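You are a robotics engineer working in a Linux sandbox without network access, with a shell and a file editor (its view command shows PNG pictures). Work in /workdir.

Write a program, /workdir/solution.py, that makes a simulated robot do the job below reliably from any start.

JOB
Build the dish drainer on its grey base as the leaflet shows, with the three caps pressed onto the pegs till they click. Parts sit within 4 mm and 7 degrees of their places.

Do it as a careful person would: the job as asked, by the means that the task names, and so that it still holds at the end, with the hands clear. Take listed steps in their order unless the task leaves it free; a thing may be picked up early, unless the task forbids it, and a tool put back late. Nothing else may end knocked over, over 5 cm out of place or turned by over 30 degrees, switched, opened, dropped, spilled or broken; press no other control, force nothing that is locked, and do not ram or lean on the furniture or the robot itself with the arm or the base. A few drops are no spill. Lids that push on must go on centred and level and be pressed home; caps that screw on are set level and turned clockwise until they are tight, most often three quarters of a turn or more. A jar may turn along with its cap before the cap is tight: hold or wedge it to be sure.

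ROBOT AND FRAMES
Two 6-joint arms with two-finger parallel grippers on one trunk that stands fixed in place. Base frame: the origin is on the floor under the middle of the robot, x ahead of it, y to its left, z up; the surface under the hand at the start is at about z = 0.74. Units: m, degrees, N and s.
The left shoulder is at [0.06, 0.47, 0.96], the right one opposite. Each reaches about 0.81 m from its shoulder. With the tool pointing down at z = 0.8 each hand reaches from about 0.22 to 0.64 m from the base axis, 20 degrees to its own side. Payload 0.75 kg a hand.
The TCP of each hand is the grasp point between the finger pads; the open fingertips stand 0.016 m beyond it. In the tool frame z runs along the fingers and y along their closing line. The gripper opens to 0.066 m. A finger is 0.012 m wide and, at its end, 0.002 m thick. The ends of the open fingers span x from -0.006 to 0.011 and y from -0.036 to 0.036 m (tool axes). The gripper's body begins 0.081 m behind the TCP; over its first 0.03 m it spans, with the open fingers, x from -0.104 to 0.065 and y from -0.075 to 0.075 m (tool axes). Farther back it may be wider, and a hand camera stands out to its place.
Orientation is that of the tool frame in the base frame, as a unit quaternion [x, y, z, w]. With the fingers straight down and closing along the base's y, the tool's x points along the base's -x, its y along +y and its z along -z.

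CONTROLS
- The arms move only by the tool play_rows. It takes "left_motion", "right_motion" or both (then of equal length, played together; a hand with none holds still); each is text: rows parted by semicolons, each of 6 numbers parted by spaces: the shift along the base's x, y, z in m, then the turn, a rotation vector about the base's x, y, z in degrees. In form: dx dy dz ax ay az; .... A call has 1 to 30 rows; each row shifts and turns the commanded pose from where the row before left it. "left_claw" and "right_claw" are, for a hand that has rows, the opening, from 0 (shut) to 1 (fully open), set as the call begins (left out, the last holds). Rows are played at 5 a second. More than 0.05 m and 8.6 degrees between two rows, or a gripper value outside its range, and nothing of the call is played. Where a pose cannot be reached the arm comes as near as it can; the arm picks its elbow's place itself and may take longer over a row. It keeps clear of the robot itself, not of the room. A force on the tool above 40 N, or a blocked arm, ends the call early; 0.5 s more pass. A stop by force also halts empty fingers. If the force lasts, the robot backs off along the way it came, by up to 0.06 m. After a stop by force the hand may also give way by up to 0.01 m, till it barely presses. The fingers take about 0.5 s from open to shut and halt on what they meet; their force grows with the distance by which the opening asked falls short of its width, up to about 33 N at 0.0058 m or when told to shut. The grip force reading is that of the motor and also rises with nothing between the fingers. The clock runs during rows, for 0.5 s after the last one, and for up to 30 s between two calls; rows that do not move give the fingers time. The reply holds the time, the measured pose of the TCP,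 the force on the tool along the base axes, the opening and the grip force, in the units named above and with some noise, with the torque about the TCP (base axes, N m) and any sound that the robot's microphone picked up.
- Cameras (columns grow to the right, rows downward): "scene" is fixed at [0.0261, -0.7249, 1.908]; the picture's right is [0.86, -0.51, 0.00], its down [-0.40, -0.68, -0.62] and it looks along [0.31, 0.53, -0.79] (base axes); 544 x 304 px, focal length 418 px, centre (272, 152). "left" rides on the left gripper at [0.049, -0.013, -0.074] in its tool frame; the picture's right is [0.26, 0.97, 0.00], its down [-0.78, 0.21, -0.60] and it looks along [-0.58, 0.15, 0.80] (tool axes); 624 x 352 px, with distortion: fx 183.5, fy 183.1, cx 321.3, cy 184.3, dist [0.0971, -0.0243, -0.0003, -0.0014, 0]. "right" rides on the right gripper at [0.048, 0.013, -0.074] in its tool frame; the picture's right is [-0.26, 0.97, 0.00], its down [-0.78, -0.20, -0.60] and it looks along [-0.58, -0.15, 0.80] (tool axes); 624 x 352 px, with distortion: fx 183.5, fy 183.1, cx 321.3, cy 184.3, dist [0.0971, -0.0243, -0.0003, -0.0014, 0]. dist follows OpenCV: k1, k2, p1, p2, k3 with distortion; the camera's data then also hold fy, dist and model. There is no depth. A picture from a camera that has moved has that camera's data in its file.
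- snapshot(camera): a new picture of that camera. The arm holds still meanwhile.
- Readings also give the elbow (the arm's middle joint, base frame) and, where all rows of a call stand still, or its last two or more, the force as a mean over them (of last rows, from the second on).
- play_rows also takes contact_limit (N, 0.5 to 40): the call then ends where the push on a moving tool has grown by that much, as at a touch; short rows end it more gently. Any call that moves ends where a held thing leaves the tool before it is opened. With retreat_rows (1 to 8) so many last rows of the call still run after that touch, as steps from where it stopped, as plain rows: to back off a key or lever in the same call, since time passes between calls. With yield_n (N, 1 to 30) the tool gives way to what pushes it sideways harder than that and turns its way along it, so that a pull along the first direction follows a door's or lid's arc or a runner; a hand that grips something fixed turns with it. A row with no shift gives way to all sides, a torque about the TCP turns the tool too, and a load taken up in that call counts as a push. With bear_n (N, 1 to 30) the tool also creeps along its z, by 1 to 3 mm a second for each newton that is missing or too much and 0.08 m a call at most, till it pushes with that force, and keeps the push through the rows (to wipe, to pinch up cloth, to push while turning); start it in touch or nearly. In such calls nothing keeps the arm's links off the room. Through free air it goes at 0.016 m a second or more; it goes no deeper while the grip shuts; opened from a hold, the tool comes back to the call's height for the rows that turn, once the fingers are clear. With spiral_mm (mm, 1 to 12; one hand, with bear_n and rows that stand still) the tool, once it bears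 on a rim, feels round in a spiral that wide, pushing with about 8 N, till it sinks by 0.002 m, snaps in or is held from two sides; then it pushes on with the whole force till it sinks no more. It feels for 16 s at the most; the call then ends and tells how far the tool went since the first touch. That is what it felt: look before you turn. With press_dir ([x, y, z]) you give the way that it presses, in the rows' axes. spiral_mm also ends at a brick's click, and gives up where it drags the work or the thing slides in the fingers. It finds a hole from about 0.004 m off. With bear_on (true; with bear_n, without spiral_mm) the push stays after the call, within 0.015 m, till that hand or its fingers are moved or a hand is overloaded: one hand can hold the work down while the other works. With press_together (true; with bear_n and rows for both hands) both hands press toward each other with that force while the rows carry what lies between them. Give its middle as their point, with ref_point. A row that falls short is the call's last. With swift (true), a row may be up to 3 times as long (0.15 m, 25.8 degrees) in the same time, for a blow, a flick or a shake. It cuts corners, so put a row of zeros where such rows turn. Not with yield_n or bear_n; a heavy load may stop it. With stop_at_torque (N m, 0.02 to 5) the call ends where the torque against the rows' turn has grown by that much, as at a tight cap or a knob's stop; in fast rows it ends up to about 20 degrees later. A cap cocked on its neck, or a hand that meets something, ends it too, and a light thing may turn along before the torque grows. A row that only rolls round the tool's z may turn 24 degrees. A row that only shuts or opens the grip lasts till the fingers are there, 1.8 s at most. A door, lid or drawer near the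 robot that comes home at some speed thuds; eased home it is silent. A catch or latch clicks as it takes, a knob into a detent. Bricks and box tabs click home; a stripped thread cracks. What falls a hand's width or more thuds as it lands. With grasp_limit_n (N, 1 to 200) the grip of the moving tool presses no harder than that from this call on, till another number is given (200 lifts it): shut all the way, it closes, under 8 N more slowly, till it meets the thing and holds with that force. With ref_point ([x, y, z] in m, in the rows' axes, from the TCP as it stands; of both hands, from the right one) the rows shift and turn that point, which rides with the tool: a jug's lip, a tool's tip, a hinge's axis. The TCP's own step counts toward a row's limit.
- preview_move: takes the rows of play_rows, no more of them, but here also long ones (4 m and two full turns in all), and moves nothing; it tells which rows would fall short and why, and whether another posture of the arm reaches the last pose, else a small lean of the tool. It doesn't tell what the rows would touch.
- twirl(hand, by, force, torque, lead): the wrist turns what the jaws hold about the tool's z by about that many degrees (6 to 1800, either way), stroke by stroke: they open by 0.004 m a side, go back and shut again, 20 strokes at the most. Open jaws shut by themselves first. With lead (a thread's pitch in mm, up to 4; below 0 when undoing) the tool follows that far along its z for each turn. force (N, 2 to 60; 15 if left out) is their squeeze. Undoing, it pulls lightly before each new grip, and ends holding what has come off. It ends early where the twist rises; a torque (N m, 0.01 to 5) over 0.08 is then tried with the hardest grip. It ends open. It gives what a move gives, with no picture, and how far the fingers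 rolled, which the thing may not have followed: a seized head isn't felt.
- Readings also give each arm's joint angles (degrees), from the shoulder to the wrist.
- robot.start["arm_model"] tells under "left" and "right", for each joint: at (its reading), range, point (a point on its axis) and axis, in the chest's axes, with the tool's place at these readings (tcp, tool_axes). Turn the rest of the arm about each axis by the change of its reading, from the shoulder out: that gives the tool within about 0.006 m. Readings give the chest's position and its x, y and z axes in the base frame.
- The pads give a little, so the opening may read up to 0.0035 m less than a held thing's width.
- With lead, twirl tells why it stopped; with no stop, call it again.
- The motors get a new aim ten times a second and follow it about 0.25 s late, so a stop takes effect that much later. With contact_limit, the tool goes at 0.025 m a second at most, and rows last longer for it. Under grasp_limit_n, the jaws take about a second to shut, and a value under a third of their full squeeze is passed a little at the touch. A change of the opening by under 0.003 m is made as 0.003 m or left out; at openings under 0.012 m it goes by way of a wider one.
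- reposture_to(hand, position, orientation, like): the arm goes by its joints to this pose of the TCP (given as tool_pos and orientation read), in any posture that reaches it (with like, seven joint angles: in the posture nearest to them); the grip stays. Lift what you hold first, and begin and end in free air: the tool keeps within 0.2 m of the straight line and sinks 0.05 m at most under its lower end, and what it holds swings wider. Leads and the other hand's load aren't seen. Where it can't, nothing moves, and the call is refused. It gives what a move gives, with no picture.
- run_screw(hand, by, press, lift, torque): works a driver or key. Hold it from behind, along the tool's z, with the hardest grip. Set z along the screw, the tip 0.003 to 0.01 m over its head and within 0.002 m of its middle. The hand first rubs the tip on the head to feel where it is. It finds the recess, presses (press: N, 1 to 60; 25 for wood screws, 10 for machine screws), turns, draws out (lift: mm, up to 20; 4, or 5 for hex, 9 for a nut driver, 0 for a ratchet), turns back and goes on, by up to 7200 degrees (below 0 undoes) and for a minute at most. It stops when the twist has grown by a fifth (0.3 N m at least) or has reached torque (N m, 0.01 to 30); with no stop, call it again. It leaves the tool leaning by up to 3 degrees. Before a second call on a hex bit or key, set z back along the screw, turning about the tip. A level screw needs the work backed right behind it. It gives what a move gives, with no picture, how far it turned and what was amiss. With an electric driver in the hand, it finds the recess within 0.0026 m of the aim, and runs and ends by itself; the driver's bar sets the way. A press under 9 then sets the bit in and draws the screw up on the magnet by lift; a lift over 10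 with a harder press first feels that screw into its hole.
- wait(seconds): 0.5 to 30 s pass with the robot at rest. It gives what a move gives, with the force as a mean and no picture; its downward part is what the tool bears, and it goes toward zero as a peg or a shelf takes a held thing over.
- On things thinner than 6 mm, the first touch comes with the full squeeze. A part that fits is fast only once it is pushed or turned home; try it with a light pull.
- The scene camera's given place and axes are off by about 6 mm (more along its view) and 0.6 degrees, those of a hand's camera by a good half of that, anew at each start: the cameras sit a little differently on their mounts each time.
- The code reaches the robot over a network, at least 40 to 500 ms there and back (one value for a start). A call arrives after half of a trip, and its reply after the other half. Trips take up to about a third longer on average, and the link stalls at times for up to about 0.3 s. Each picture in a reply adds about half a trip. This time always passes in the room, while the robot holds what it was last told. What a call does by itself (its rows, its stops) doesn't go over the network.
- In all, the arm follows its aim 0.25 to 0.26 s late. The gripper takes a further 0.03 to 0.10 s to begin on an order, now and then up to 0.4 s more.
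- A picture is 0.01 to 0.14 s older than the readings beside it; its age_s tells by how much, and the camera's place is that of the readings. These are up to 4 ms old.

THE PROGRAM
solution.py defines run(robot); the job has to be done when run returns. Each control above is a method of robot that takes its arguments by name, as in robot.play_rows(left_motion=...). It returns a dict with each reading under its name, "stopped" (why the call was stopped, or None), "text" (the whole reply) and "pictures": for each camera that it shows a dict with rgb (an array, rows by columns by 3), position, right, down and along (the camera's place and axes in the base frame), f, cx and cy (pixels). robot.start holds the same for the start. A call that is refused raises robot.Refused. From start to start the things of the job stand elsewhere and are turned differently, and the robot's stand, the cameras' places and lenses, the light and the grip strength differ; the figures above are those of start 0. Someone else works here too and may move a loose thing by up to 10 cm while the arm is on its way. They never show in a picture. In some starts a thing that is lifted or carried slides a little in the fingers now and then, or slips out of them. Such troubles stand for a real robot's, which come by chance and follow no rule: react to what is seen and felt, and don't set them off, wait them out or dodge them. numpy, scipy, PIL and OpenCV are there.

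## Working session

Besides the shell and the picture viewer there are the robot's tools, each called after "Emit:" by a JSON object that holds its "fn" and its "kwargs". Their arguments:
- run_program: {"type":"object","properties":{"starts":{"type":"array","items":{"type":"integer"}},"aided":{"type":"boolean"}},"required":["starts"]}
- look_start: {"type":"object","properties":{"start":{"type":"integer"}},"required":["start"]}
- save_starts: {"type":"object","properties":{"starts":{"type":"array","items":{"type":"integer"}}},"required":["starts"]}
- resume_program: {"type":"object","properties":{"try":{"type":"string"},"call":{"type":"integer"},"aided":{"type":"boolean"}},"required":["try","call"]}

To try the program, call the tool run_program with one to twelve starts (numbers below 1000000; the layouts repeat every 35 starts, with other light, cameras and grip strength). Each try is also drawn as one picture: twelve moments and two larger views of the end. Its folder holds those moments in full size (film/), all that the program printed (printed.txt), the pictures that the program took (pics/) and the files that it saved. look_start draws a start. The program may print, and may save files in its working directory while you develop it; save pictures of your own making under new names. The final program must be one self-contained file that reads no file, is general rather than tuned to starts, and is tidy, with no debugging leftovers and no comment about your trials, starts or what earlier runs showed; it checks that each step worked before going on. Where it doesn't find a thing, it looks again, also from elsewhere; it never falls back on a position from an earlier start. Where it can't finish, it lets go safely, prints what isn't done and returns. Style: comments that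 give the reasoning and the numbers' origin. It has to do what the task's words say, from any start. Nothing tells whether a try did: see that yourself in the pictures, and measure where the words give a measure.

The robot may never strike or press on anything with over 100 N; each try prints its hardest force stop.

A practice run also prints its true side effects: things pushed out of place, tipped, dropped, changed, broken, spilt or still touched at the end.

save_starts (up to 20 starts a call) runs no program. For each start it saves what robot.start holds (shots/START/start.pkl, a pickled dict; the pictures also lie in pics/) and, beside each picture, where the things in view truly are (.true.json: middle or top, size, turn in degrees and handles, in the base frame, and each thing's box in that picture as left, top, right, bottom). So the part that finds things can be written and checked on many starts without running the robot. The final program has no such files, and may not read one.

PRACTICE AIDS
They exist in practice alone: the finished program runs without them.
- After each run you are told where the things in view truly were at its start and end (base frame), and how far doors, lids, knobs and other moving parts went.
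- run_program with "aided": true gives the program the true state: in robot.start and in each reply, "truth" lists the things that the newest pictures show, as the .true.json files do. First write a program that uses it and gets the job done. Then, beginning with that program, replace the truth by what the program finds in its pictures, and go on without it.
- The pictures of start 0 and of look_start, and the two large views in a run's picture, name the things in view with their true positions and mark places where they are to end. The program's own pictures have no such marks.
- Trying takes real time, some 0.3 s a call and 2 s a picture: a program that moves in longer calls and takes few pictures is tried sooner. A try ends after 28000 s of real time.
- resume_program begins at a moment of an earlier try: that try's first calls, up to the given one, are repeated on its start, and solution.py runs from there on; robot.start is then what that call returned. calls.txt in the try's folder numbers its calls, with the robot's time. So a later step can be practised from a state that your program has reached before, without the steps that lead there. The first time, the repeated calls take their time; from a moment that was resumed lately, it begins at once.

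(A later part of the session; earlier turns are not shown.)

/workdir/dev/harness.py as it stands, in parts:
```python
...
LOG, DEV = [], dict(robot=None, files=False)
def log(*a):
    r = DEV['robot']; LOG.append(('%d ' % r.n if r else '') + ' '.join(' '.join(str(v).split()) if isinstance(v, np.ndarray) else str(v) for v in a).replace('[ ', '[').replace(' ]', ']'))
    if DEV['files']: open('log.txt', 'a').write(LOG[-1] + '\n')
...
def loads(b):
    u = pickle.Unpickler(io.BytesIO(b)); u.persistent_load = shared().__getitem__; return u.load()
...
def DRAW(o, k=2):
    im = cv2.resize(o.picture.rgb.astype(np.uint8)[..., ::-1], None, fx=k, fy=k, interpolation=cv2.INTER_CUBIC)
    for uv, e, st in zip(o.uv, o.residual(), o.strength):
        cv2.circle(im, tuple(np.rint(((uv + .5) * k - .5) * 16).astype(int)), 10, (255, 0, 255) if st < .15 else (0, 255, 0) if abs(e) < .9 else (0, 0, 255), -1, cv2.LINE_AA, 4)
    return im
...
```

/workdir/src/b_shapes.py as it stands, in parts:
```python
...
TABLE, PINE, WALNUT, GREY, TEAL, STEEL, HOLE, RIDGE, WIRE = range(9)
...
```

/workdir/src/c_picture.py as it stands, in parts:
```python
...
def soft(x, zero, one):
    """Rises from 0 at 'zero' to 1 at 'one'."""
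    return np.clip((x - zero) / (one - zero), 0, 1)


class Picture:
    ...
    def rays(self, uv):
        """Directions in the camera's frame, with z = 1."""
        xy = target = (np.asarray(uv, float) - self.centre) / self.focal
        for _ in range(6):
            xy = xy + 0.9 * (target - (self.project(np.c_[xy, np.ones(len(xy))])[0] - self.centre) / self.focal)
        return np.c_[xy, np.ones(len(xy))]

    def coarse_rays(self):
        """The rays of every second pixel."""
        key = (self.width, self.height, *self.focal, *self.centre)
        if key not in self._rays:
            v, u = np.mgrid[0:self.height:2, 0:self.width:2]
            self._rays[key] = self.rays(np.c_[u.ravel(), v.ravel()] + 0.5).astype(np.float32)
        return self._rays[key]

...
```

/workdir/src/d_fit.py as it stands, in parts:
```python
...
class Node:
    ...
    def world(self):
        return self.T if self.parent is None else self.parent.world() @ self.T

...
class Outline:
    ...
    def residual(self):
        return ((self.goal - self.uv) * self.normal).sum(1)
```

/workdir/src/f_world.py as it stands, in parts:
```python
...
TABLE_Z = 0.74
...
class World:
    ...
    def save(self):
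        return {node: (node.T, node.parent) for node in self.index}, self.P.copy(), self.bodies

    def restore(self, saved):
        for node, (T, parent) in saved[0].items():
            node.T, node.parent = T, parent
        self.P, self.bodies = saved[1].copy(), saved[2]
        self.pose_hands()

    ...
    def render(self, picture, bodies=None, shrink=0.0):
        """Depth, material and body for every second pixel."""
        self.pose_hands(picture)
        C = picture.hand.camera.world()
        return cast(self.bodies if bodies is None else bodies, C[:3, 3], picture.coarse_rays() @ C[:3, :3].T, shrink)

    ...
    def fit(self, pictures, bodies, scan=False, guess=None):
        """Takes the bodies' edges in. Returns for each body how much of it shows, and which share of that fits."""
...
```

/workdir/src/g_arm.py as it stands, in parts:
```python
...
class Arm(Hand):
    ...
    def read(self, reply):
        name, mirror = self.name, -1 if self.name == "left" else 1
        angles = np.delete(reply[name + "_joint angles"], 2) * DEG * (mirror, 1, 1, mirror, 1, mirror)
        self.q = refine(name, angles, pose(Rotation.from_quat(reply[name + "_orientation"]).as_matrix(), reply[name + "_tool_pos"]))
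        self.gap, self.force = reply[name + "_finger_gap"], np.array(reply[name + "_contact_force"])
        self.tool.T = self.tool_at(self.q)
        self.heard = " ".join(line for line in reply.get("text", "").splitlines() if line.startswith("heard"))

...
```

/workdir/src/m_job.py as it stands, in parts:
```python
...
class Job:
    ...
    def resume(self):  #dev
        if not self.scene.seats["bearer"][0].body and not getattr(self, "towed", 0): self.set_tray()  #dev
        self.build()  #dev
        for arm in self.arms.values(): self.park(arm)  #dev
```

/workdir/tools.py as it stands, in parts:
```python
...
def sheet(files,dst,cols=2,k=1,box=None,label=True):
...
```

```bash
cd /workdir && awk '$1>=150' runs/030_start22/log.txt | cut -c1-250 | tail -40; tail -8 runs/030_start22/log.txt | cut -c1-200; tail -5 runs/030_start22/calls.txt | cut -c1-400
```

```text
154    see [-0.1 -0. -0.] bearer [-1.4 -0. -0.4 0. 2.9 -0.] 51/0.83 c1.00 ODD bearer 27/0.16 c6304/0.78
156    see [0.1 0.1 0.1] bearer [-0.1 0. -0.1 0. 0.1 0.] 51/0.79 c1.00
159   plunge [0. -0.2 13.1] [0.8 -0.9 9.7] F [-1. 2.4 9.8] sd [0.4 0.2]
162    see [0.1 0. 0.1] bearer [-0.7 0.1 -0.3 0. 0.7 0.2] 55/0.90 c1.00 ODD bearer 25/0.17 c5852/0.78
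164    see [-0.1 0.1 -0.] bearer [-0.1 0. -0. 0.1 -0.1 0.] 56/0.84 c1.00 ODD bearer 15/0.29 c5160/0.79
167   plunge [0.5 -0.2 12.4] [1.1 -0.7 9.3] F [-6.3 9.1 7.3] sd [0.4 0.2]
170    see [-0. 0.1 -0.1] bearer [-0.3 0. -0.1 0. 0.3 -0.] 56/0.91 c1.00 ODD tray 20/0.90 c64048/0.08 ODD bearer 23/0.19 c5516/0.77
172    see [0.2 0. -0.] bearer [-0.1 0. -0. 0. -0.1 -0.] 56/0.86 c1.00 ODD tray 17/0.48 c68612/0.12
175   plunge [0.4 -0.4 13.7] [0.8 0. 8.6] F [-1.2 1.8 7.6] sd [0.4 0.2]
178    see [-0. -0.1 0.1] bearer [-0.3 0. -0. 0. 0.2 -0.] 56/0.88 c1.00 ODD tray 20/0.86 c63960/0.08 ODD bearer 24/0.17 c5472/0.78
180    see [0.1 0. -0.1] bearer [-0. 0. -0. 0. -0. 0.] 56/0.81 c1.00 ODD tray 17/0.74 c68596/0.12
183   !! stopped in row 1 (left hand): the held thing left the tool; the commanded pose is now the measured one
183 Traceback (most recent call last):
  File "solution.py", line 2115, in dev_run
    else: Job(r).run()
          ~~~~~~~~~~^^
  File "solution.py", line 2030, in run
    self.build()
    ~~~~~~~~~~^^
  File "solution.py", line 2024, in build
    self.carry(body, legs)
    ~~~~~~~~~~^^^^^^^^^^^^
  File "solution.py", line 1984, in carry
    self.place(arm, body, spot)
    ~~~~~~~~~~^^^^^^^^^^^^^^^^^
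  File "solution.py", line 1915, in place
    arm.line(aim(max(spot.entry - depth, -0.001)), 0.002, learn=False)
    ~~~~~~~~^^^^^^^^^^^^^^^^^^^^^^^^^^^^^^^^^^^^^^^^^^^^^^^^^^^^^^^^^^
  File "solution.py", line 1047, in line
    self.through([pose(rot(turn * s) @ A[:3, :3], A[:3, 3] + way * s) for s in np.arange(1, n + 1) / n], still, learn)
    ~~~~~~~~~~~~^^^^^^^^^^^^^^^^^^^^^^^^^^^^^^^^^^^^^^^^^^^^^^^^^^^^^^^^^^^^^^^^^^^^^^^^^^^^^^^^^^^^^^^^^^^^^^^^^^^^^^
  File "solution.py", line 1094, in through
    self.follow(list(itertools.accumulate(poses, lambda q, P: self.angles_for(P, q), initial=self.q))[1:], still, learn)
    ~~~~~~~~~~~^^^^^^^^^^^^^^^^^^^^^^^^^^^^^^^^^^^^^^^^^^^^^^^^^^^^^^^^^^^^^^^^^^^^^^^^^^^^^^^^^^^^^^^^^^^^^^^^^^^^^^^^^
  File "solution.py", line 1034, in follow
    self.play(commands, still)
    ~~~~~~~~~^^^^^^^^^^^^^^^^^
  File "solution.py", line 1021, in play
    raise Stopped(reply["stopped"] or "out of reach")
<run_path>.Stopped: stopped in row 1 (left hand): the held thing left the tool; the commanded pose is now the measured one
    ~~~~~~~~~~~^^^^^^^^^^^^^^^^^^^^^^^^^^^^^^^^^^^^^^^^^^^^^^^^^^^^^^^^^^^^^^^^^^^^^^^^^^^^^^^^^^^^^^^^^^^^^^^^^^^^^^^^^
  File "solution.py", line 1034, in follow
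    self.play(commands, still)
    ~~~~~~~~~^^^^^^^^^^^^^^^^^
  File "solution.py", line 1021, in play
    raise Stopped(reply["stopped"] or "out of reach")
<run_path>.Stopped: stopped in row 1 (left hand): the held thing left the tool; the commanded pose is now the measured one

180 249.1 s snapshot
181 250.4 s play_rows
182 251.2 s play_rows
183 251.8 s play_rows
184 251.9 s snapshot
```

```bash
cd /workdir && python3 -c "
from tools import *
sheet(['runs/030_start3/v0237.jpg','runs/030_start3/v0247.jpg','runs/030_start3/v0227.jpg','runs/030_start3/v0233.jpg'],'tmp/a.png',2,0.7)
sheet(['runs/030_start22/v0154.jpg','runs/030_start22/v0180.jpg'],'tmp/b.png',2,0.7)
import pickle
L=pickle.load(open('runs/030_start22/log.pkl','rb'))
for n,name,kw,r in L[-14:]:
    print(n,name,r.get('t'),r.get('left_tool_pos'),r.get('left_finger_gap'),r.get('left_grasp_force'),r.get('left_contact_force'),r.get('stopped'))
"; grep -n "PLACE\|PICK\|END\|shut" runs/030_start22/log.txt | cut -c1-150
```

```text
170 snapshot None None None None None None
171 play_rows 241.3 [0.3621, 0.0647, 0.7918] 0.0189 33.1 [-0.7, -0.4, 1.2] None
172 snapshot None None None None None None
173 play_rows 242.8 [0.3625, 0.0659, 0.7847] 0.0189 33.2 [-0.9, 1.3, 1.9] None
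174 play_rows 243.6 [0.3631, 0.0642, 0.7826] 0.0189 32.9 [1.1, -0.8, 2.4] None
175 play_rows 245.2 [0.3635, 0.0646, 0.7775] 0.0189 33.3 [-1.2, 1.8, 7.6] None
176 play_rows 246.5 [0.3627, 0.0633, 0.7854] 0.0189 32.7 [0.0, -1.8, -5.8] None
177 play_rows 247.6 [0.3635, 0.0648, 0.807] 0.0189 33.3 [-0.7, -0.8, -5.1] None
178 snapshot None None None None None None
179 play_rows 249.0 [0.3631, 0.0648, 0.7925] 0.0189 33.1 [1.6, -0.8, 2.2] None
180 snapshot None None None None None None
181 play_rows 250.4 [0.3616, 0.0658, 0.7844] 0.0189 32.9 [-0.6, 2.8, 2.2] None
182 play_rows 251.2 [0.3616, 0.065, 0.7822] 0.0195 0.0 [-0.6, 0.8, 3.2] None
183 play_rows 251.8 [0.3616, 0.0648, 0.7821] 0.0 24.5 [0.4, 1.2, 3.2] stopped in row 1 (left hand): the held thing left the tool; the commanded pose is now the measured one
26:54 PICK left bearer [0.488 0.328 0.74] reach 0.433 lean 0 q456 0 45 -24
30:69   shut 0.0189 [-1.7 -1.3 0.4 0.1 -0.1 -0.1]
32:71 PLACE left bearer [0.362 0.011 0.746] reach 0.538 lean 0 q456 0 63 -60
37:82   END [-0.1 -0. -0.7 -0. 0. 0.]
38:82 PICK right bearer [0.361 0.011 0.746] reach 0.532 lean 15 q456 -16 55 -108
42:97   shut 0.0192 [0.9 0.6 0.7 -0. -0. 0.]
44:99 PLACE right bearer [0.366 -0.178 0.746] reach 0.481 lean 16 q456 10 65 31
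51:113   END [0.1 1. -0.6 -0.3 0.2 -0.3]
54:113 PICK left bearer [0.332 0.38 0.74] reach 0.337 lean 15 q456 -5 47 -10
58:123   shut 0.0189 [0.1 1. -1.1 -0. -0.2 -0.5]
60:125 PLACE left bearer [0.362 0.061 0.746] reach 0.480 lean 15 q456 18 46 108
```

View /workdir/tmp/a.png

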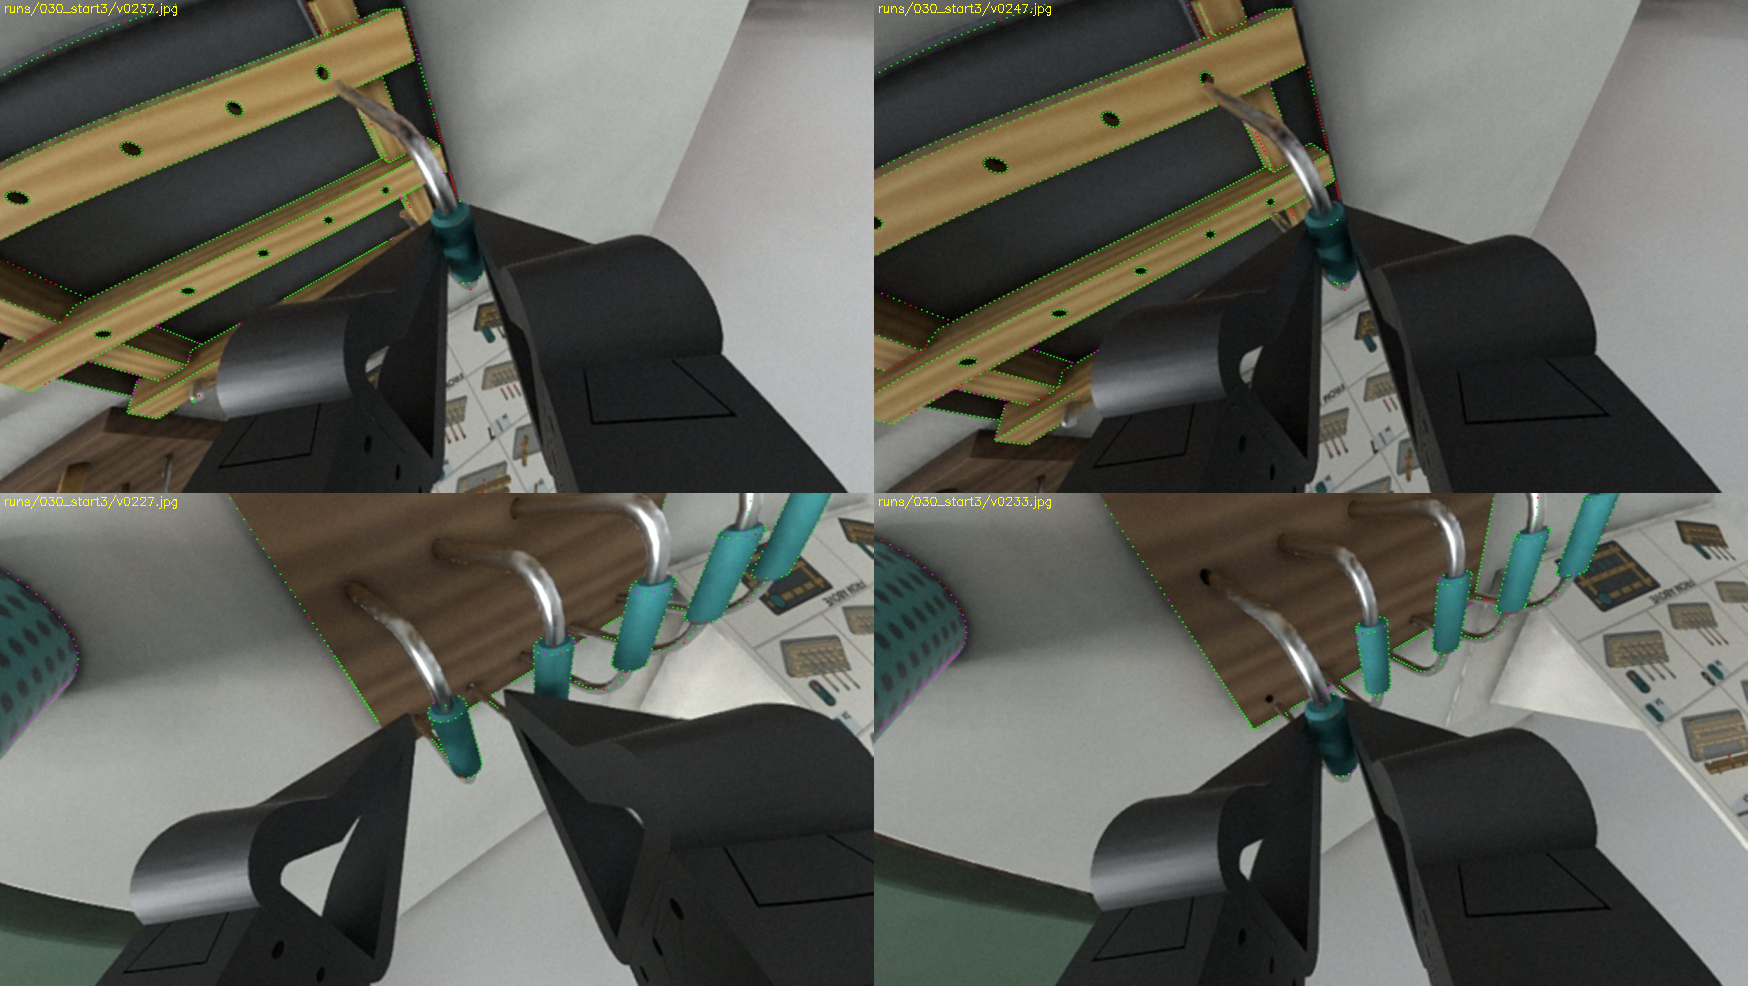

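View /workdir/tmp/b.png

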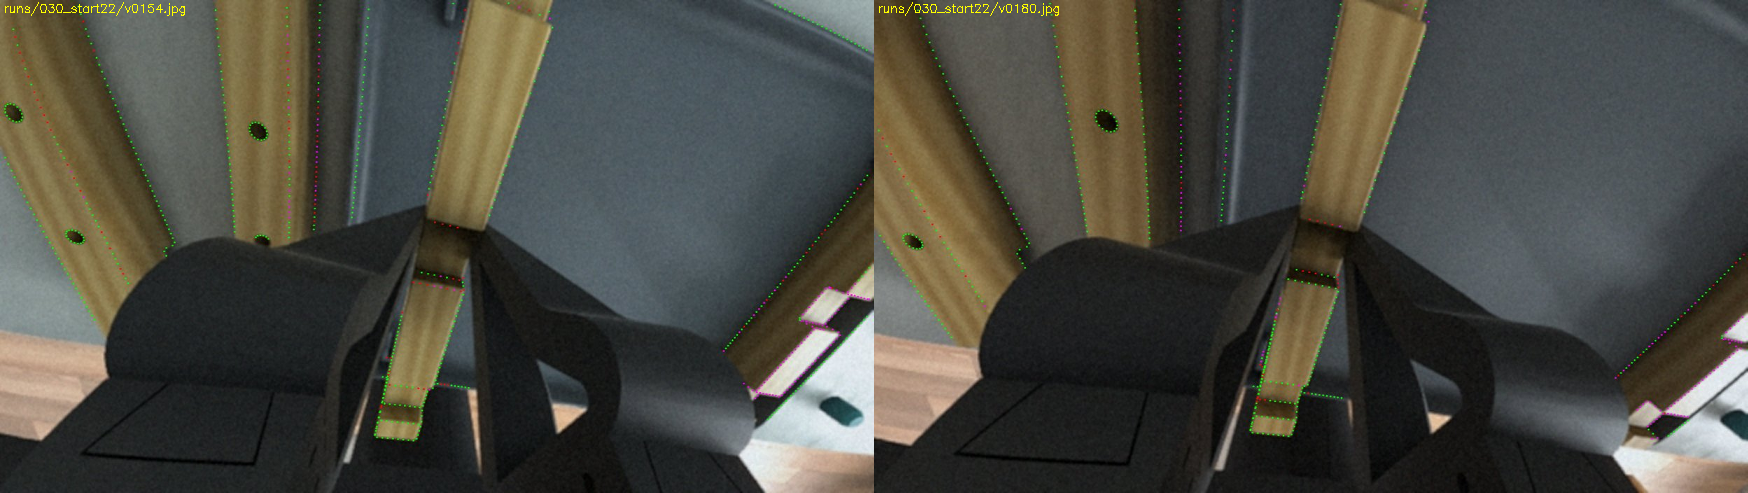

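```bash
cd /workdir && cat dev/replay.py; tail -1 runs/030_start22/log.txt; tail -1 runs/030_start3/log.txt; awk '$1>=113 && $1<=152' runs/030_start22/log.txt | cut -c1-200; ls runs/030_start22/pics | head -5; python3 - <<'E'
import pickle
L=pickle.load(open('runs/030_start22/log.pkl','rb'))
for n,name,kw,r in L:
    if name=='snapshot' and n in (128,129,130,131,180,) or n==113:
        print(n,[(t['name'],t['centre'],t['yaw']) for t in r.get('truth',[]) if t['name'] in('drainer base','notched bearer')])
E
```

```text
import sys,glob,os; sys.path.insert(0,'/workdir'); os.chdir('/workdir')
for f in sorted(glob.glob('/workdir/src/[a-y]_*.py'))+['dev/harness.py']: exec(compile(open(f).read(),f,'exec'))
from tools import *
def picture_data(f):
    d=json.load(open(f.replace('.png','.json'))); d['rgb']=cv2.imread(f)[...,::-1].copy(); return d
class Replay:
    class Refused(Exception): pass
    class End(BaseException): pass
    def __init__(s,run,start=None):
        s.log=pickle.load(open(f'/workdir/runs/{run}/log.pkl','rb')); s.i=0; s.start=start
        n=sum(l[1]=='snapshot' for l in s.log)
        s.files=sorted([f for f in glob.glob(f'/workdir/runs/{run}/pics/*.png') if '/000_' not in f],key=lambda f:int(f.split('/')[-1].split('_')[0]))[-n:]
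    def __getattr__(s,name):
        def call(**kw):
            while True:
                if s.i>=len(s.log): raise Replay.End()
                n,what,k,r=s.log[s.i]
                if what==name or what=='snapshot': break
                s.i+=1; s.skipped(r)
            if what!=name: return s.prev
            s.i+=1; r=dict(r)
            if name=='snapshot': r['pictures']={k['camera']:picture_data(s.files.pop(0))}
            else: s.prev=r
            return r
        return call
    def skipped(s,r): pass


113    see [-0.1 -0. -0.] bearer [0.1 1. -0.6 -0.3 0.2 -0.3] 34/0.97 c1.00
113   END [0.1 1. -0.6 -0.3 0.2 -0.3]
113 CK bearer t None
113 route bearer 1.2
113 PICK left bearer [0.332 0.38 0.74] reach 0.337 lean 15 q456 -5 47 -10
118    see [0.2 0. 0.1] bearer [-0. -0.1 0. 0. 0. 0.1] 71/0.88 c1.00
120    see [-0.1 -0.2 0.] bearer [-0. 0. -0. 0. 0. 0.] 54/0.84 c1.00
122    see [-0.1 -0. 0.1] bearer [0. 0. -0. 0. -0. -0.] 52/0.73 c1.00
123   shut 0.0189 [0.1 1. -1.1 -0. -0.2 -0.5]
125    see [-0. 0.1 -0.1] bearer [0.3 -0.1 0.1 -0. -0.1 0.2] 48/0.78 c1.00
125 PLACE left bearer [0.362 0.061 0.746] reach 0.480 lean 15 q456 18 46 108
129    see [-0.2 0.4 0.3] bearer [-0. 0. -0.1 0. 0.2 0.1] 50/0.46 c1.00 ODD bearer 25/0.15 c6184/0.78
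131    see [-0.1 0.1 0.1] bearer [-0. -0. -0. -0. 0.1 0.] 50/0.51 c1.00
134   plunge [-0.1 -0.5 12.6] [-0.3 -0. 10.2] F [-6.1 7.8 8.8] sd [0.4 0.2]
137    see [-0. 0.1 -0.1] bearer [-0. -0.2 -0.8 0. -0.2 0.1] 52/0.78 c1.00 ODD bearer 27/0.17 c6388/0.78
139    see [-0. 0. 0.] bearer [0. 0. -0.1 0. 0. -0.] 53/0.77 c1.00
142   plunge [-1.1 1.2 11.9] [-0.7 0.6 6.9] F [-2.8 0.3 5.5] sd [0.3 0.2]
145    see [0. 0.1 -0.1] bearer [-0.5 0. -0.2 0. 1.5 -0.1] 52/0.73 c1.00 ODD bearer 25/0.16 c6392/0.78
147    see [-0.1 0. 0.2] bearer [-0. -0. -0.1 -0. 0. -0.] 52/0.68 c1.00
150   plunge [-1.3 2.3 10.9] [-1.6 1. 5.5] F [-1.4 1.2 9.3] sd [0.3 0.2]
151   plunge [-1.3 2.3 10.9] [-1.4 0.7 5.3] F [-5.3 3.1 14.8] sd [0.3 0.2]
000_left.json
000_left.png
000_right.json
000_right.png
000_scene.json
113 [('drainer base', [0.36, -0.057, 0.75], -89.0), ('notched bearer', [0.363, -0.177, 0.759], 91.0), ('notched bearer', [0.326, 0.381, 0.753], -92.0)]
129 [('drainer base', [0.36, -0.057, 0.75], -89.0), ('notched bearer', [0.363, -0.177, 0.759], 91.0), ('notched bearer', [0.356, 0.062, 0.797], 91.0)]
131 [('drainer base', [0.36, -0.057, 0.75], -89.0), ('notched bearer', [0.363, -0.177, 0.759], 91.0), ('notched bearer', [0.359, 0.061, 0.778], 92.0)]
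180 [('drainer base', [0.36, -0.057, 0.75], -89.0), ('notched bearer', [0.363, -0.177, 0.759], 91.0), ('notched bearer', [0.358, 0.062, 0.78], 91.0)]
```

```bash
cd /workdir && cat > dev/replay.py <<'E'
import sys,glob,os; sys.path.insert(0,'/workdir'); os.chdir('/workdir')
for f in sorted(glob.glob('/workdir/src/[a-y]_*.py'))+['dev/harness.py']: exec(compile(open(f).read(),f,'exec'))
from tools import *
def picture_data(f):
    d=json.load(open(f.replace('.png','.json'))); d['rgb']=cv2.imread(f)[...,::-1].copy(); return d
class Replay:
    class Refused(Exception): pass
    class End(BaseException): pass
    def __init__(s,run,after=0,until=10**6):
        s.log=[l for l in pickle.load(open(f'/workdir/runs/{run}/log.pkl','rb'))]; s.i=0; s.n=after; s.last={}; s.truth=[]
        s.start=pickle.load(open(f'/workdir/runs/{run}/start.pkl','rb')) if os.path.exists(f'/workdir/runs/{run}/start.pkl') else None
        snaps=[l[0] for l in s.log if l[1]=='snapshot']
        files=sorted([f for f in glob.glob(f'/workdir/runs/{run}/pics/*.png') if '/000_' not in f and 'scene' not in f],key=lambda f:int(f.split('/')[-1].split('_')[0]))
        s.files=dict(zip(snaps,files if len(files)<=len(snaps) or s.log[0][0]==1 else files[-len(snaps):]))
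        s.log=[l for l in s.log if after<l[0]<=until]; DEV['robot']=s; s.prev=None
    def __getattr__(s,name):
        if name.startswith('__'): raise AttributeError(name)
        def call(**kw):
            skipped=None
            while True:
                if s.i>=len(s.log): raise Replay.End()
                n,what,k,r=s.log[s.i]
                if what==name or what=='snapshot': break
                s.i+=1; skipped=r
            if skipped is not None:
                for arm in s.job.arms.values(): arm.read(skipped)
                s.prev=skipped
            if what!=name: return s.prev
            s.i+=1; r=dict(r); s.n=n; s.last=r
            if name=='snapshot': r['pictures']={k['camera']:picture_data(s.files[n])}; s.truth=r.get('truth',[])
            else: s.prev=r
            return r
        return call
def from_checkpoint(run,n,until=10**6):
    r=Replay(run,n,until); r.job=loads(open(f'/workdir/runs/{run}/ck{n:04d}.pkl','rb').read()); return r.job
E
cat > tmp/w1.py <<'E'
exec(open('/workdir/dev/replay.py').read())
run=sys.argv[1]; job=from_checkpoint(run,int(sys.argv[2]))
old=Job.see
def see(self,arm,*needed):
    p=old(self,arm,*needed); w=self.scene
    d,m,_=w.render(p); C=arm.camera.world(); rays=p.coarse_rays()@C[:3,:3].T
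    x,y,_=(C[:3,3]+rays*((TABLE_Z-C[2,3])/np.minimum(rays[:,2:],-1e-3))).T
    fr=p.free[::2,::2].ravel(); lg=np.log(p.smooth[::2,::2].reshape(-1,3)+6)
    f=lambda k:'%5d %5.2f %5.2f %5.2f'%(k.sum(),np.median(lg[k,0]-lg[k,2]),np.median(lg[k,1]-(lg[k,0]+lg[k,2])/2),np.percentile(lg[k].mean(1),65)) if k.sum()>30 else ' '*23
    print(DEV['robot'].n,arm.name[0],p.white.round(2),'table',f(fr&~np.isfinite(d)&(x>w.edge+.01)&(x<w.table[1,0])&(abs(y)<.55)),'| tray',f(fr&(m==GREY)),'| pine',f(fr&(m==PINE)),'| teal',f(fr&(m==TEAL)))
Job.see=see
try: job.resume()
except (Replay.End,Stopped,Trouble): pass
E
export OMP_NUM_THREADS=1; ls runs/030_start22/*.pkl; time python3 tmp/w1.py 030_start22 54 2>&1 | cut -c1-170
```

```text
runs/030_start22/ck0037.pkl
runs/030_start22/ck0054.pkl
runs/030_start22/ck0113.pkl
runs/030_start22/log.pkl
59 l [0.05 0.03 4.78] table 14891  0.07  0.03  4.74 | tray                         | pine 11755  0.61  0.12  4.74 | teal                        
63 l [0.06 0.03 4.71] table 16064  0.08  0.03  4.67 | tray                         | pine 13223  0.60  0.12  4.72 | teal                        
68 l [-0.01  0.05  4.79] table 14290  0.02  0.05  4.72 | tray                         | pine 16321  0.56  0.15  4.77 | teal                        
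71 l [-0.02  0.05  4.85] table 15494  0.00  0.05  4.82 | tray                         | pine 14828  0.57  0.15  4.68 | teal                        
75 l [-0.12  0.02  4.3 ] table  4469  0.02  0.03  4.73 | tray 20717 -0.14  0.02  4.27 | pine  9156  0.60  0.12  4.52 | teal                        
77 l [-0.12  0.02  4.35] table  2494  0.03  0.03  4.79 | tray 23598 -0.14  0.02  4.32 | pine  9048  0.59  0.12  4.61 | teal                        
82 l [-0.12  0.02  4.42] table  4402  0.02  0.03  4.85 | tray 20075 -0.14  0.02  4.38 | pine  7144  0.59  0.12  4.72 | teal                        
87 r [-0.01  0.04  4.8 ] table  4379  0.05  0.04  5.01 | tray 17189 -0.16  0.04  4.65 | pine  8077  0.59  0.16  4.89 | teal                        
90 r [-0.14  0.04  4.76] table  1974  0.06  0.05  5.01 | tray 19268 -0.15  0.03  4.73 | pine  9421  0.58  0.15  4.92 | teal                        
92 r [-0.14  0.03  4.73] table   248  0.06  0.05  5.13 | tray 21819 -0.15  0.03  4.72 | pine  9763  0.57  0.15  4.88 | teal                        
99 r [-0.14  0.04  4.66] table  3042  0.05  0.05  4.94 | tray 19874 -0.15  0.03  4.61 | pine 10523  0.59  0.15  4.73 | teal                        
102 r [-0.04  0.04  5.31] table 11741 -0.04  0.04  5.43 | tray 15033 -0.16  0.03  4.56 | pine  3683  0.58  0.15  4.99 | teal  3105 -0.57  0.31  4.39
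104 r [-0.05  0.04  5.29] table 11372 -0.04  0.04  5.41 | tray 16504 -0.15  0.03  4.50 | pine  3510  0.57  0.15  5.00 | teal  2785 -0.59  0.31  4.38
113 r [-0.05  0.04  5.29] table 11389 -0.05  0.04  5.40 | tray 14608 -0.16  0.04  4.57 | pine  2080  0.57  0.16  5.00 | teal  2856 -0.60  0.30  4.37
118 l [0.01 0.03 4.92] table 18638  0.01  0.03  4.91 | tray                         | pine  6325  0.60  0.12  4.72 | teal                        
120 l [0.01 0.03 4.89] table 24950  0.01  0.03  4.90 | tray                         | pine  5612  0.61  0.12  4.65 | teal                        
122 l [0.   0.03 4.81] table 26874  0.01  0.03  4.82 | tray                         | pine  5765  0.60  0.12  4.57 | teal                        
125 l [0.02 0.03 4.85] table 21848  0.02  0.03  4.86 | tray                         | pine  8227  0.62  0.12  4.59 | teal                        
129 l [0.   0.05 4.79] table  6711 -0.01  0.05  4.86 | tray 15210 -0.19  0.04  4.64 | pine 12483  0.55  0.15  4.77 | teal   109 -0.60  0.25  4.51
131 l [0.04 0.05 4.74] table  5536  0.03  0.05  4.77 | tray 16973 -0.19  0.04  4.66 | pine 12668  0.53  0.15  4.82 | teal    57 -0.53  0.21  4.31
137 l [0.   0.05 4.77] table  6810 -0.00  0.05  4.84 | tray 15158 -0.19  0.04  4.62 | pine 12507  0.55  0.15  4.75 | teal   105 -0.60  0.26  4.46
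139 l [0.03 0.05 4.69] table  5585  0.03  0.05  4.72 | tray 16962 -0.19  0.04  4.60 | pine 12628  0.54  0.15  4.75 | teal    38 -0.52  0.21  4.24
145 l [-0.    0.05  4.75] table  6920 -0.01  0.05  4.84 | tray 15071 -0.19  0.04  4.58 | pine 12422  0.55  0.15  4.72 | teal   111 -0.60  0.26  4.46
147 l [0.03 0.05 4.59] table  5634  0.03  0.05  4.62 | tray 16798 -0.19  0.04  4.51 | pine 12480  0.55  0.15  4.66 | teal    77 -0.59  0.24  4.16
154 l [-0.01  0.05  4.7 ] table  6750 -0.01  0.05  4.75 | tray 15144 -0.19  0.04  4.53 | pine 12322  0.55  0.15  4.67 | teal   109 -0.61  0.25  4.35
156 l [0.03 0.05 4.67] table  5542  0.02  0.05  4.70 | tray 16748 -0.19  0.04  4.60 | pine 12292  0.54  0.15  4.74 | teal    94 -0.61  0.26  4.33
162 l [-0.    0.05  4.74] table  6515 -0.01  0.05  4.81 | tray 15367 -0.19  0.04  4.60 | pine 11965  0.55  0.15  4.73 | teal   107 -0.61  0.26  4.39
164 l [0.03 0.05 4.7 ] table  5388  0.02  0.05  4.74 | tray 16857 -0.18  0.04  4.65 | pine 12225  0.54  0.15  4.79 | teal    61 -0.56  0.23  4.28
170 l [-0.11  0.02  4.52] table  6224  0.07  0.03  4.60 | tray 15638 -0.12  0.02  4.50 | pine 11990  0.60  0.12  4.61 | teal   108 -0.54  0.20  4.27
172 l [-0.11  0.02  4.5 ] table  5425  0.09  0.03  4.54 | tray 16770 -0.12  0.02  4.48 | pine 12197  0.59  0.12  4.63 | teal    66 -0.51  0.19  4.09
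178 l [-0.11  0.02  4.53] table  6287  0.06  0.03  4.61 | tray 15576 -0.12  0.02  4.50 | pine 11947  0.60  0.12  4.61 | teal   107 -0.54  0.22  4.33
180 l [-0.11  0.02  4.47] table  5436  0.09  0.03  4.52 | tray 16755 -0.12  0.02  4.45 | pine 12232  0.59  0.12  4.60 | teal    73 -0.51  0.20  4.03
real	0m14.676s
user	0m14.430s
sys	0m0.180s
```

```bash
cd /workdir && cat > tmp/w2.py <<'E'
exec(open('/workdir/dev/replay.py').read())
job=from_checkpoint('030_start3',213,224)
old=Job.see; ims=[]
def see(self,arm,*needed):
    p=old(self,arm,*needed); w=self.scene; cup=w.parts['cup'][0]
    s=w.save(); print(w.fit([p],[cup])[cup], p.white); o=w.outlines[0]; print(o.sides.T[::12].tolist(), o.strength[::12].round(2), o.residual()[::12].round(1))
    ims.append(DRAW(o,2)); ims.append(cv2.resize((np.dstack([p.like[TEAL]]*3)*255).astype(np.uint8),None,fx=2,fy=2)); w.restore(s)
Job.see=see
try: job.resume()
except (Replay.End,Stopped,Trouble): pass
sheet([i[:450,:700] for i in ims],'tmp/a.png',2,1)
E
export OMP_NUM_THREADS=1; python3 tmp/w2.py
```

```text
(np.float64(16.074062683557973), np.float64(0.029088622901535136)) [0.018 0.026 5.076]
[[4, 0], [4, 0], [4, 0], [4, 0], [4, 4], [0, 4], [0, 4], [0, 4]] [0.   0.25 0.   0.54 0.35 0.   0.   0.  ] [-2.  -1.5 -2.   1.6 -1.5 -1.9 -2.  -1.9]
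(np.float64(13.607453451037848), np.float64(0.0194182257954414)) [0.02  0.026 5.053]
[[4, 0], [4, 0], [4, 0], [0, 4], [0, 4], [0, 4]] [0. 0. 0. 0. 0. 0.] [-2.1 -2.  -2.  -2.  -2.  -2. ]
```

View /workdir/tmp/a.png

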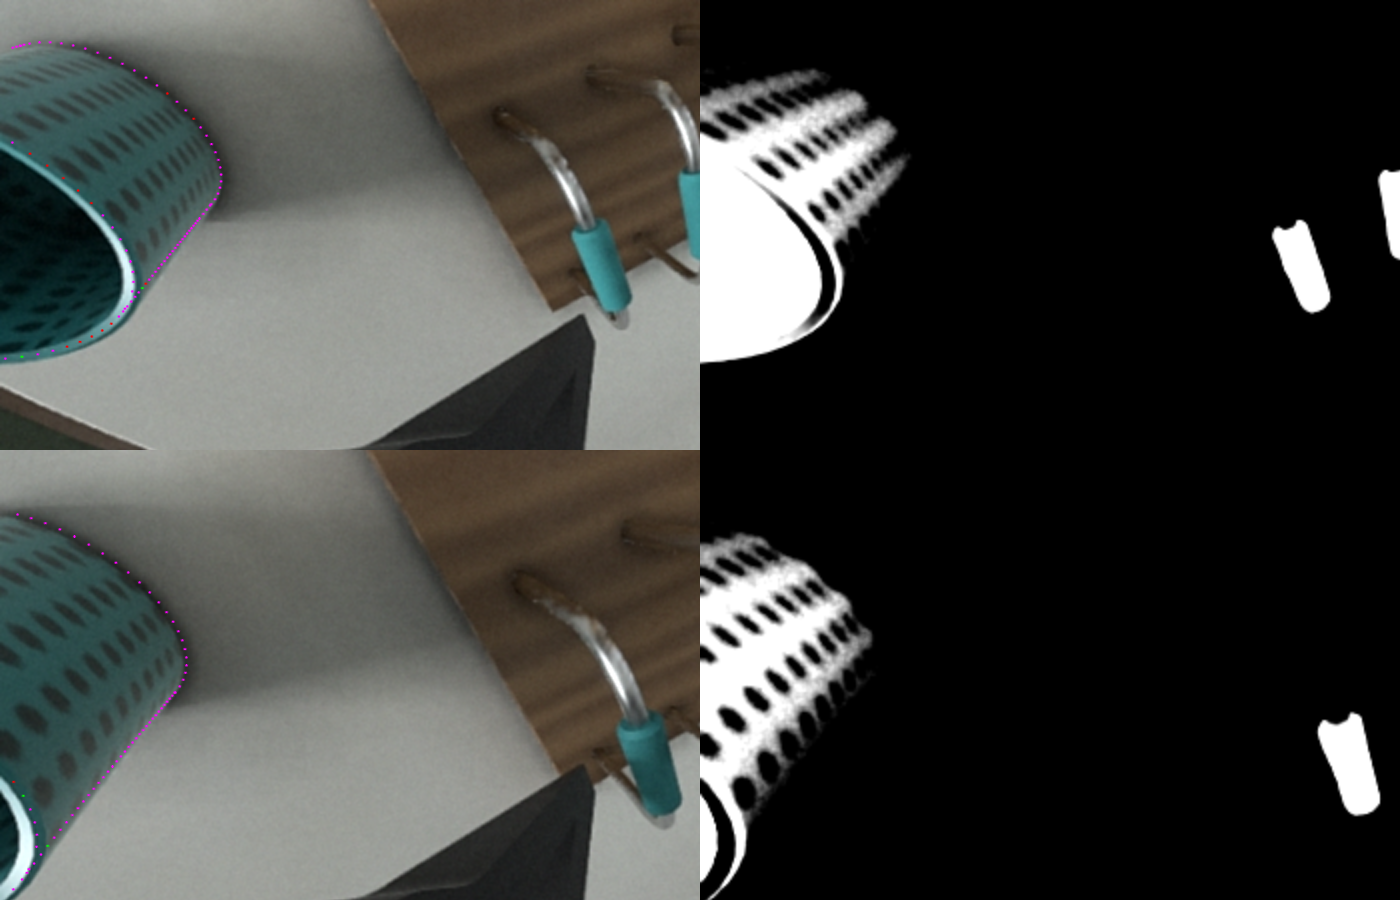

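```bash
cd /workdir && python3 - <<'E'
import pickle,json,glob
for f in glob.glob('shots/3/pics/*.true.json')+glob.glob('shots/8/pics/*.true.json'):
    for t in json.load(open(f)) if isinstance(json.load(open(f)),list) else json.load(open(f)).get('things',[]):
        if 'cup' in t['name']: print(t); break
E
cat > tmp/w2.py <<'E'
exec(open('/workdir/dev/replay.py').read())
job=from_checkpoint('030_start3',213,219)
old=Job.see; ims=[]
def see(self,arm,*needed):
    p=old(self,arm,*needed); w=self.scene; cup=w.parts['cup'][0]
    lg=np.log(p.smooth+6); warm,green=lg[...,0]-lg[...,2]-p.white[0],lg[...,1]-(lg[...,0]+lg[...,2])/2-p.white[1]
    ims.append(cv2.resize(p.rgb[:200,:160,::-1].astype(np.uint8),None,fx=4,fy=4,interpolation=cv2.INTER_CUBIC))
    ims.append(cv2.resize((np.dstack([soft(green-.5*warm,.03,.11)*soft(green,0.01,.04)]*3)*255).astype(np.uint8)[:200,:160],None,fx=4,fy=4))
Job.see=see
try: job.resume()
except (Replay.End,Stopped,Trouble): pass
sheet(ims,'tmp/a.png',2,1)
E
export OMP_NUM_THREADS=1; python3 tmp/w2.py; grep -i "cup" runs/030_start8/log.txt | cut -c1-150
```

```text
{'name': 'cutlery cup', 'centre': [0.485, -0.543, 0.785], 'size': [0.055, 0.055, 0.089], 'yaw': 71.0, 'tilt': 0, 'foot_top_z': [0.74, 0.829], 'box': [264, 70, 275, 90]}
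{'name': 'cutlery cup', 'centre': [0.485, -0.543, 0.785], 'size': [0.055, 0.055, 0.089], 'yaw': 71.0, 'tilt': 0, 'foot_top_z': [0.74, 0.829], 'box': [270, 164, 284, 210]}
{'name': 'cutlery cup', 'centre': [0.485, -0.543, 0.785], 'size': [0.055, 0.055, 0.089], 'yaw': 71.0, 'tilt': 0, 'foot_top_z': [0.74, 0.829]}
{'name': 'cutlery cup', 'centre': [0.294, -0.136, 0.785], 'size': [0.055, 0.055, 0.089], 'yaw': -22.0, 'tilt': 0, 'foot_top_z': [0.74, 0.829]}
{'name': 'cutlery cup', 'centre': [0.294, -0.136, 0.785], 'size': [0.055, 0.055, 0.089], 'yaw': -22.0, 'tilt': 0, 'foot_top_z': [0.74, 0.829], 'box': [316, 40, 358, 93]}
{'name': 'cutlery cup', 'centre': [0.294, -0.136, 0.785], 'size': [0.055, 0.055, 0.089], 'yaw': -22.0, 'tilt': 0, 'foot_top_z': [0.74, 0.829]}
37 confirm cup [0.288 -0.134  0.74]: 32 0.37 colour 0.88
<run_path>.Trouble: not found: cup
```

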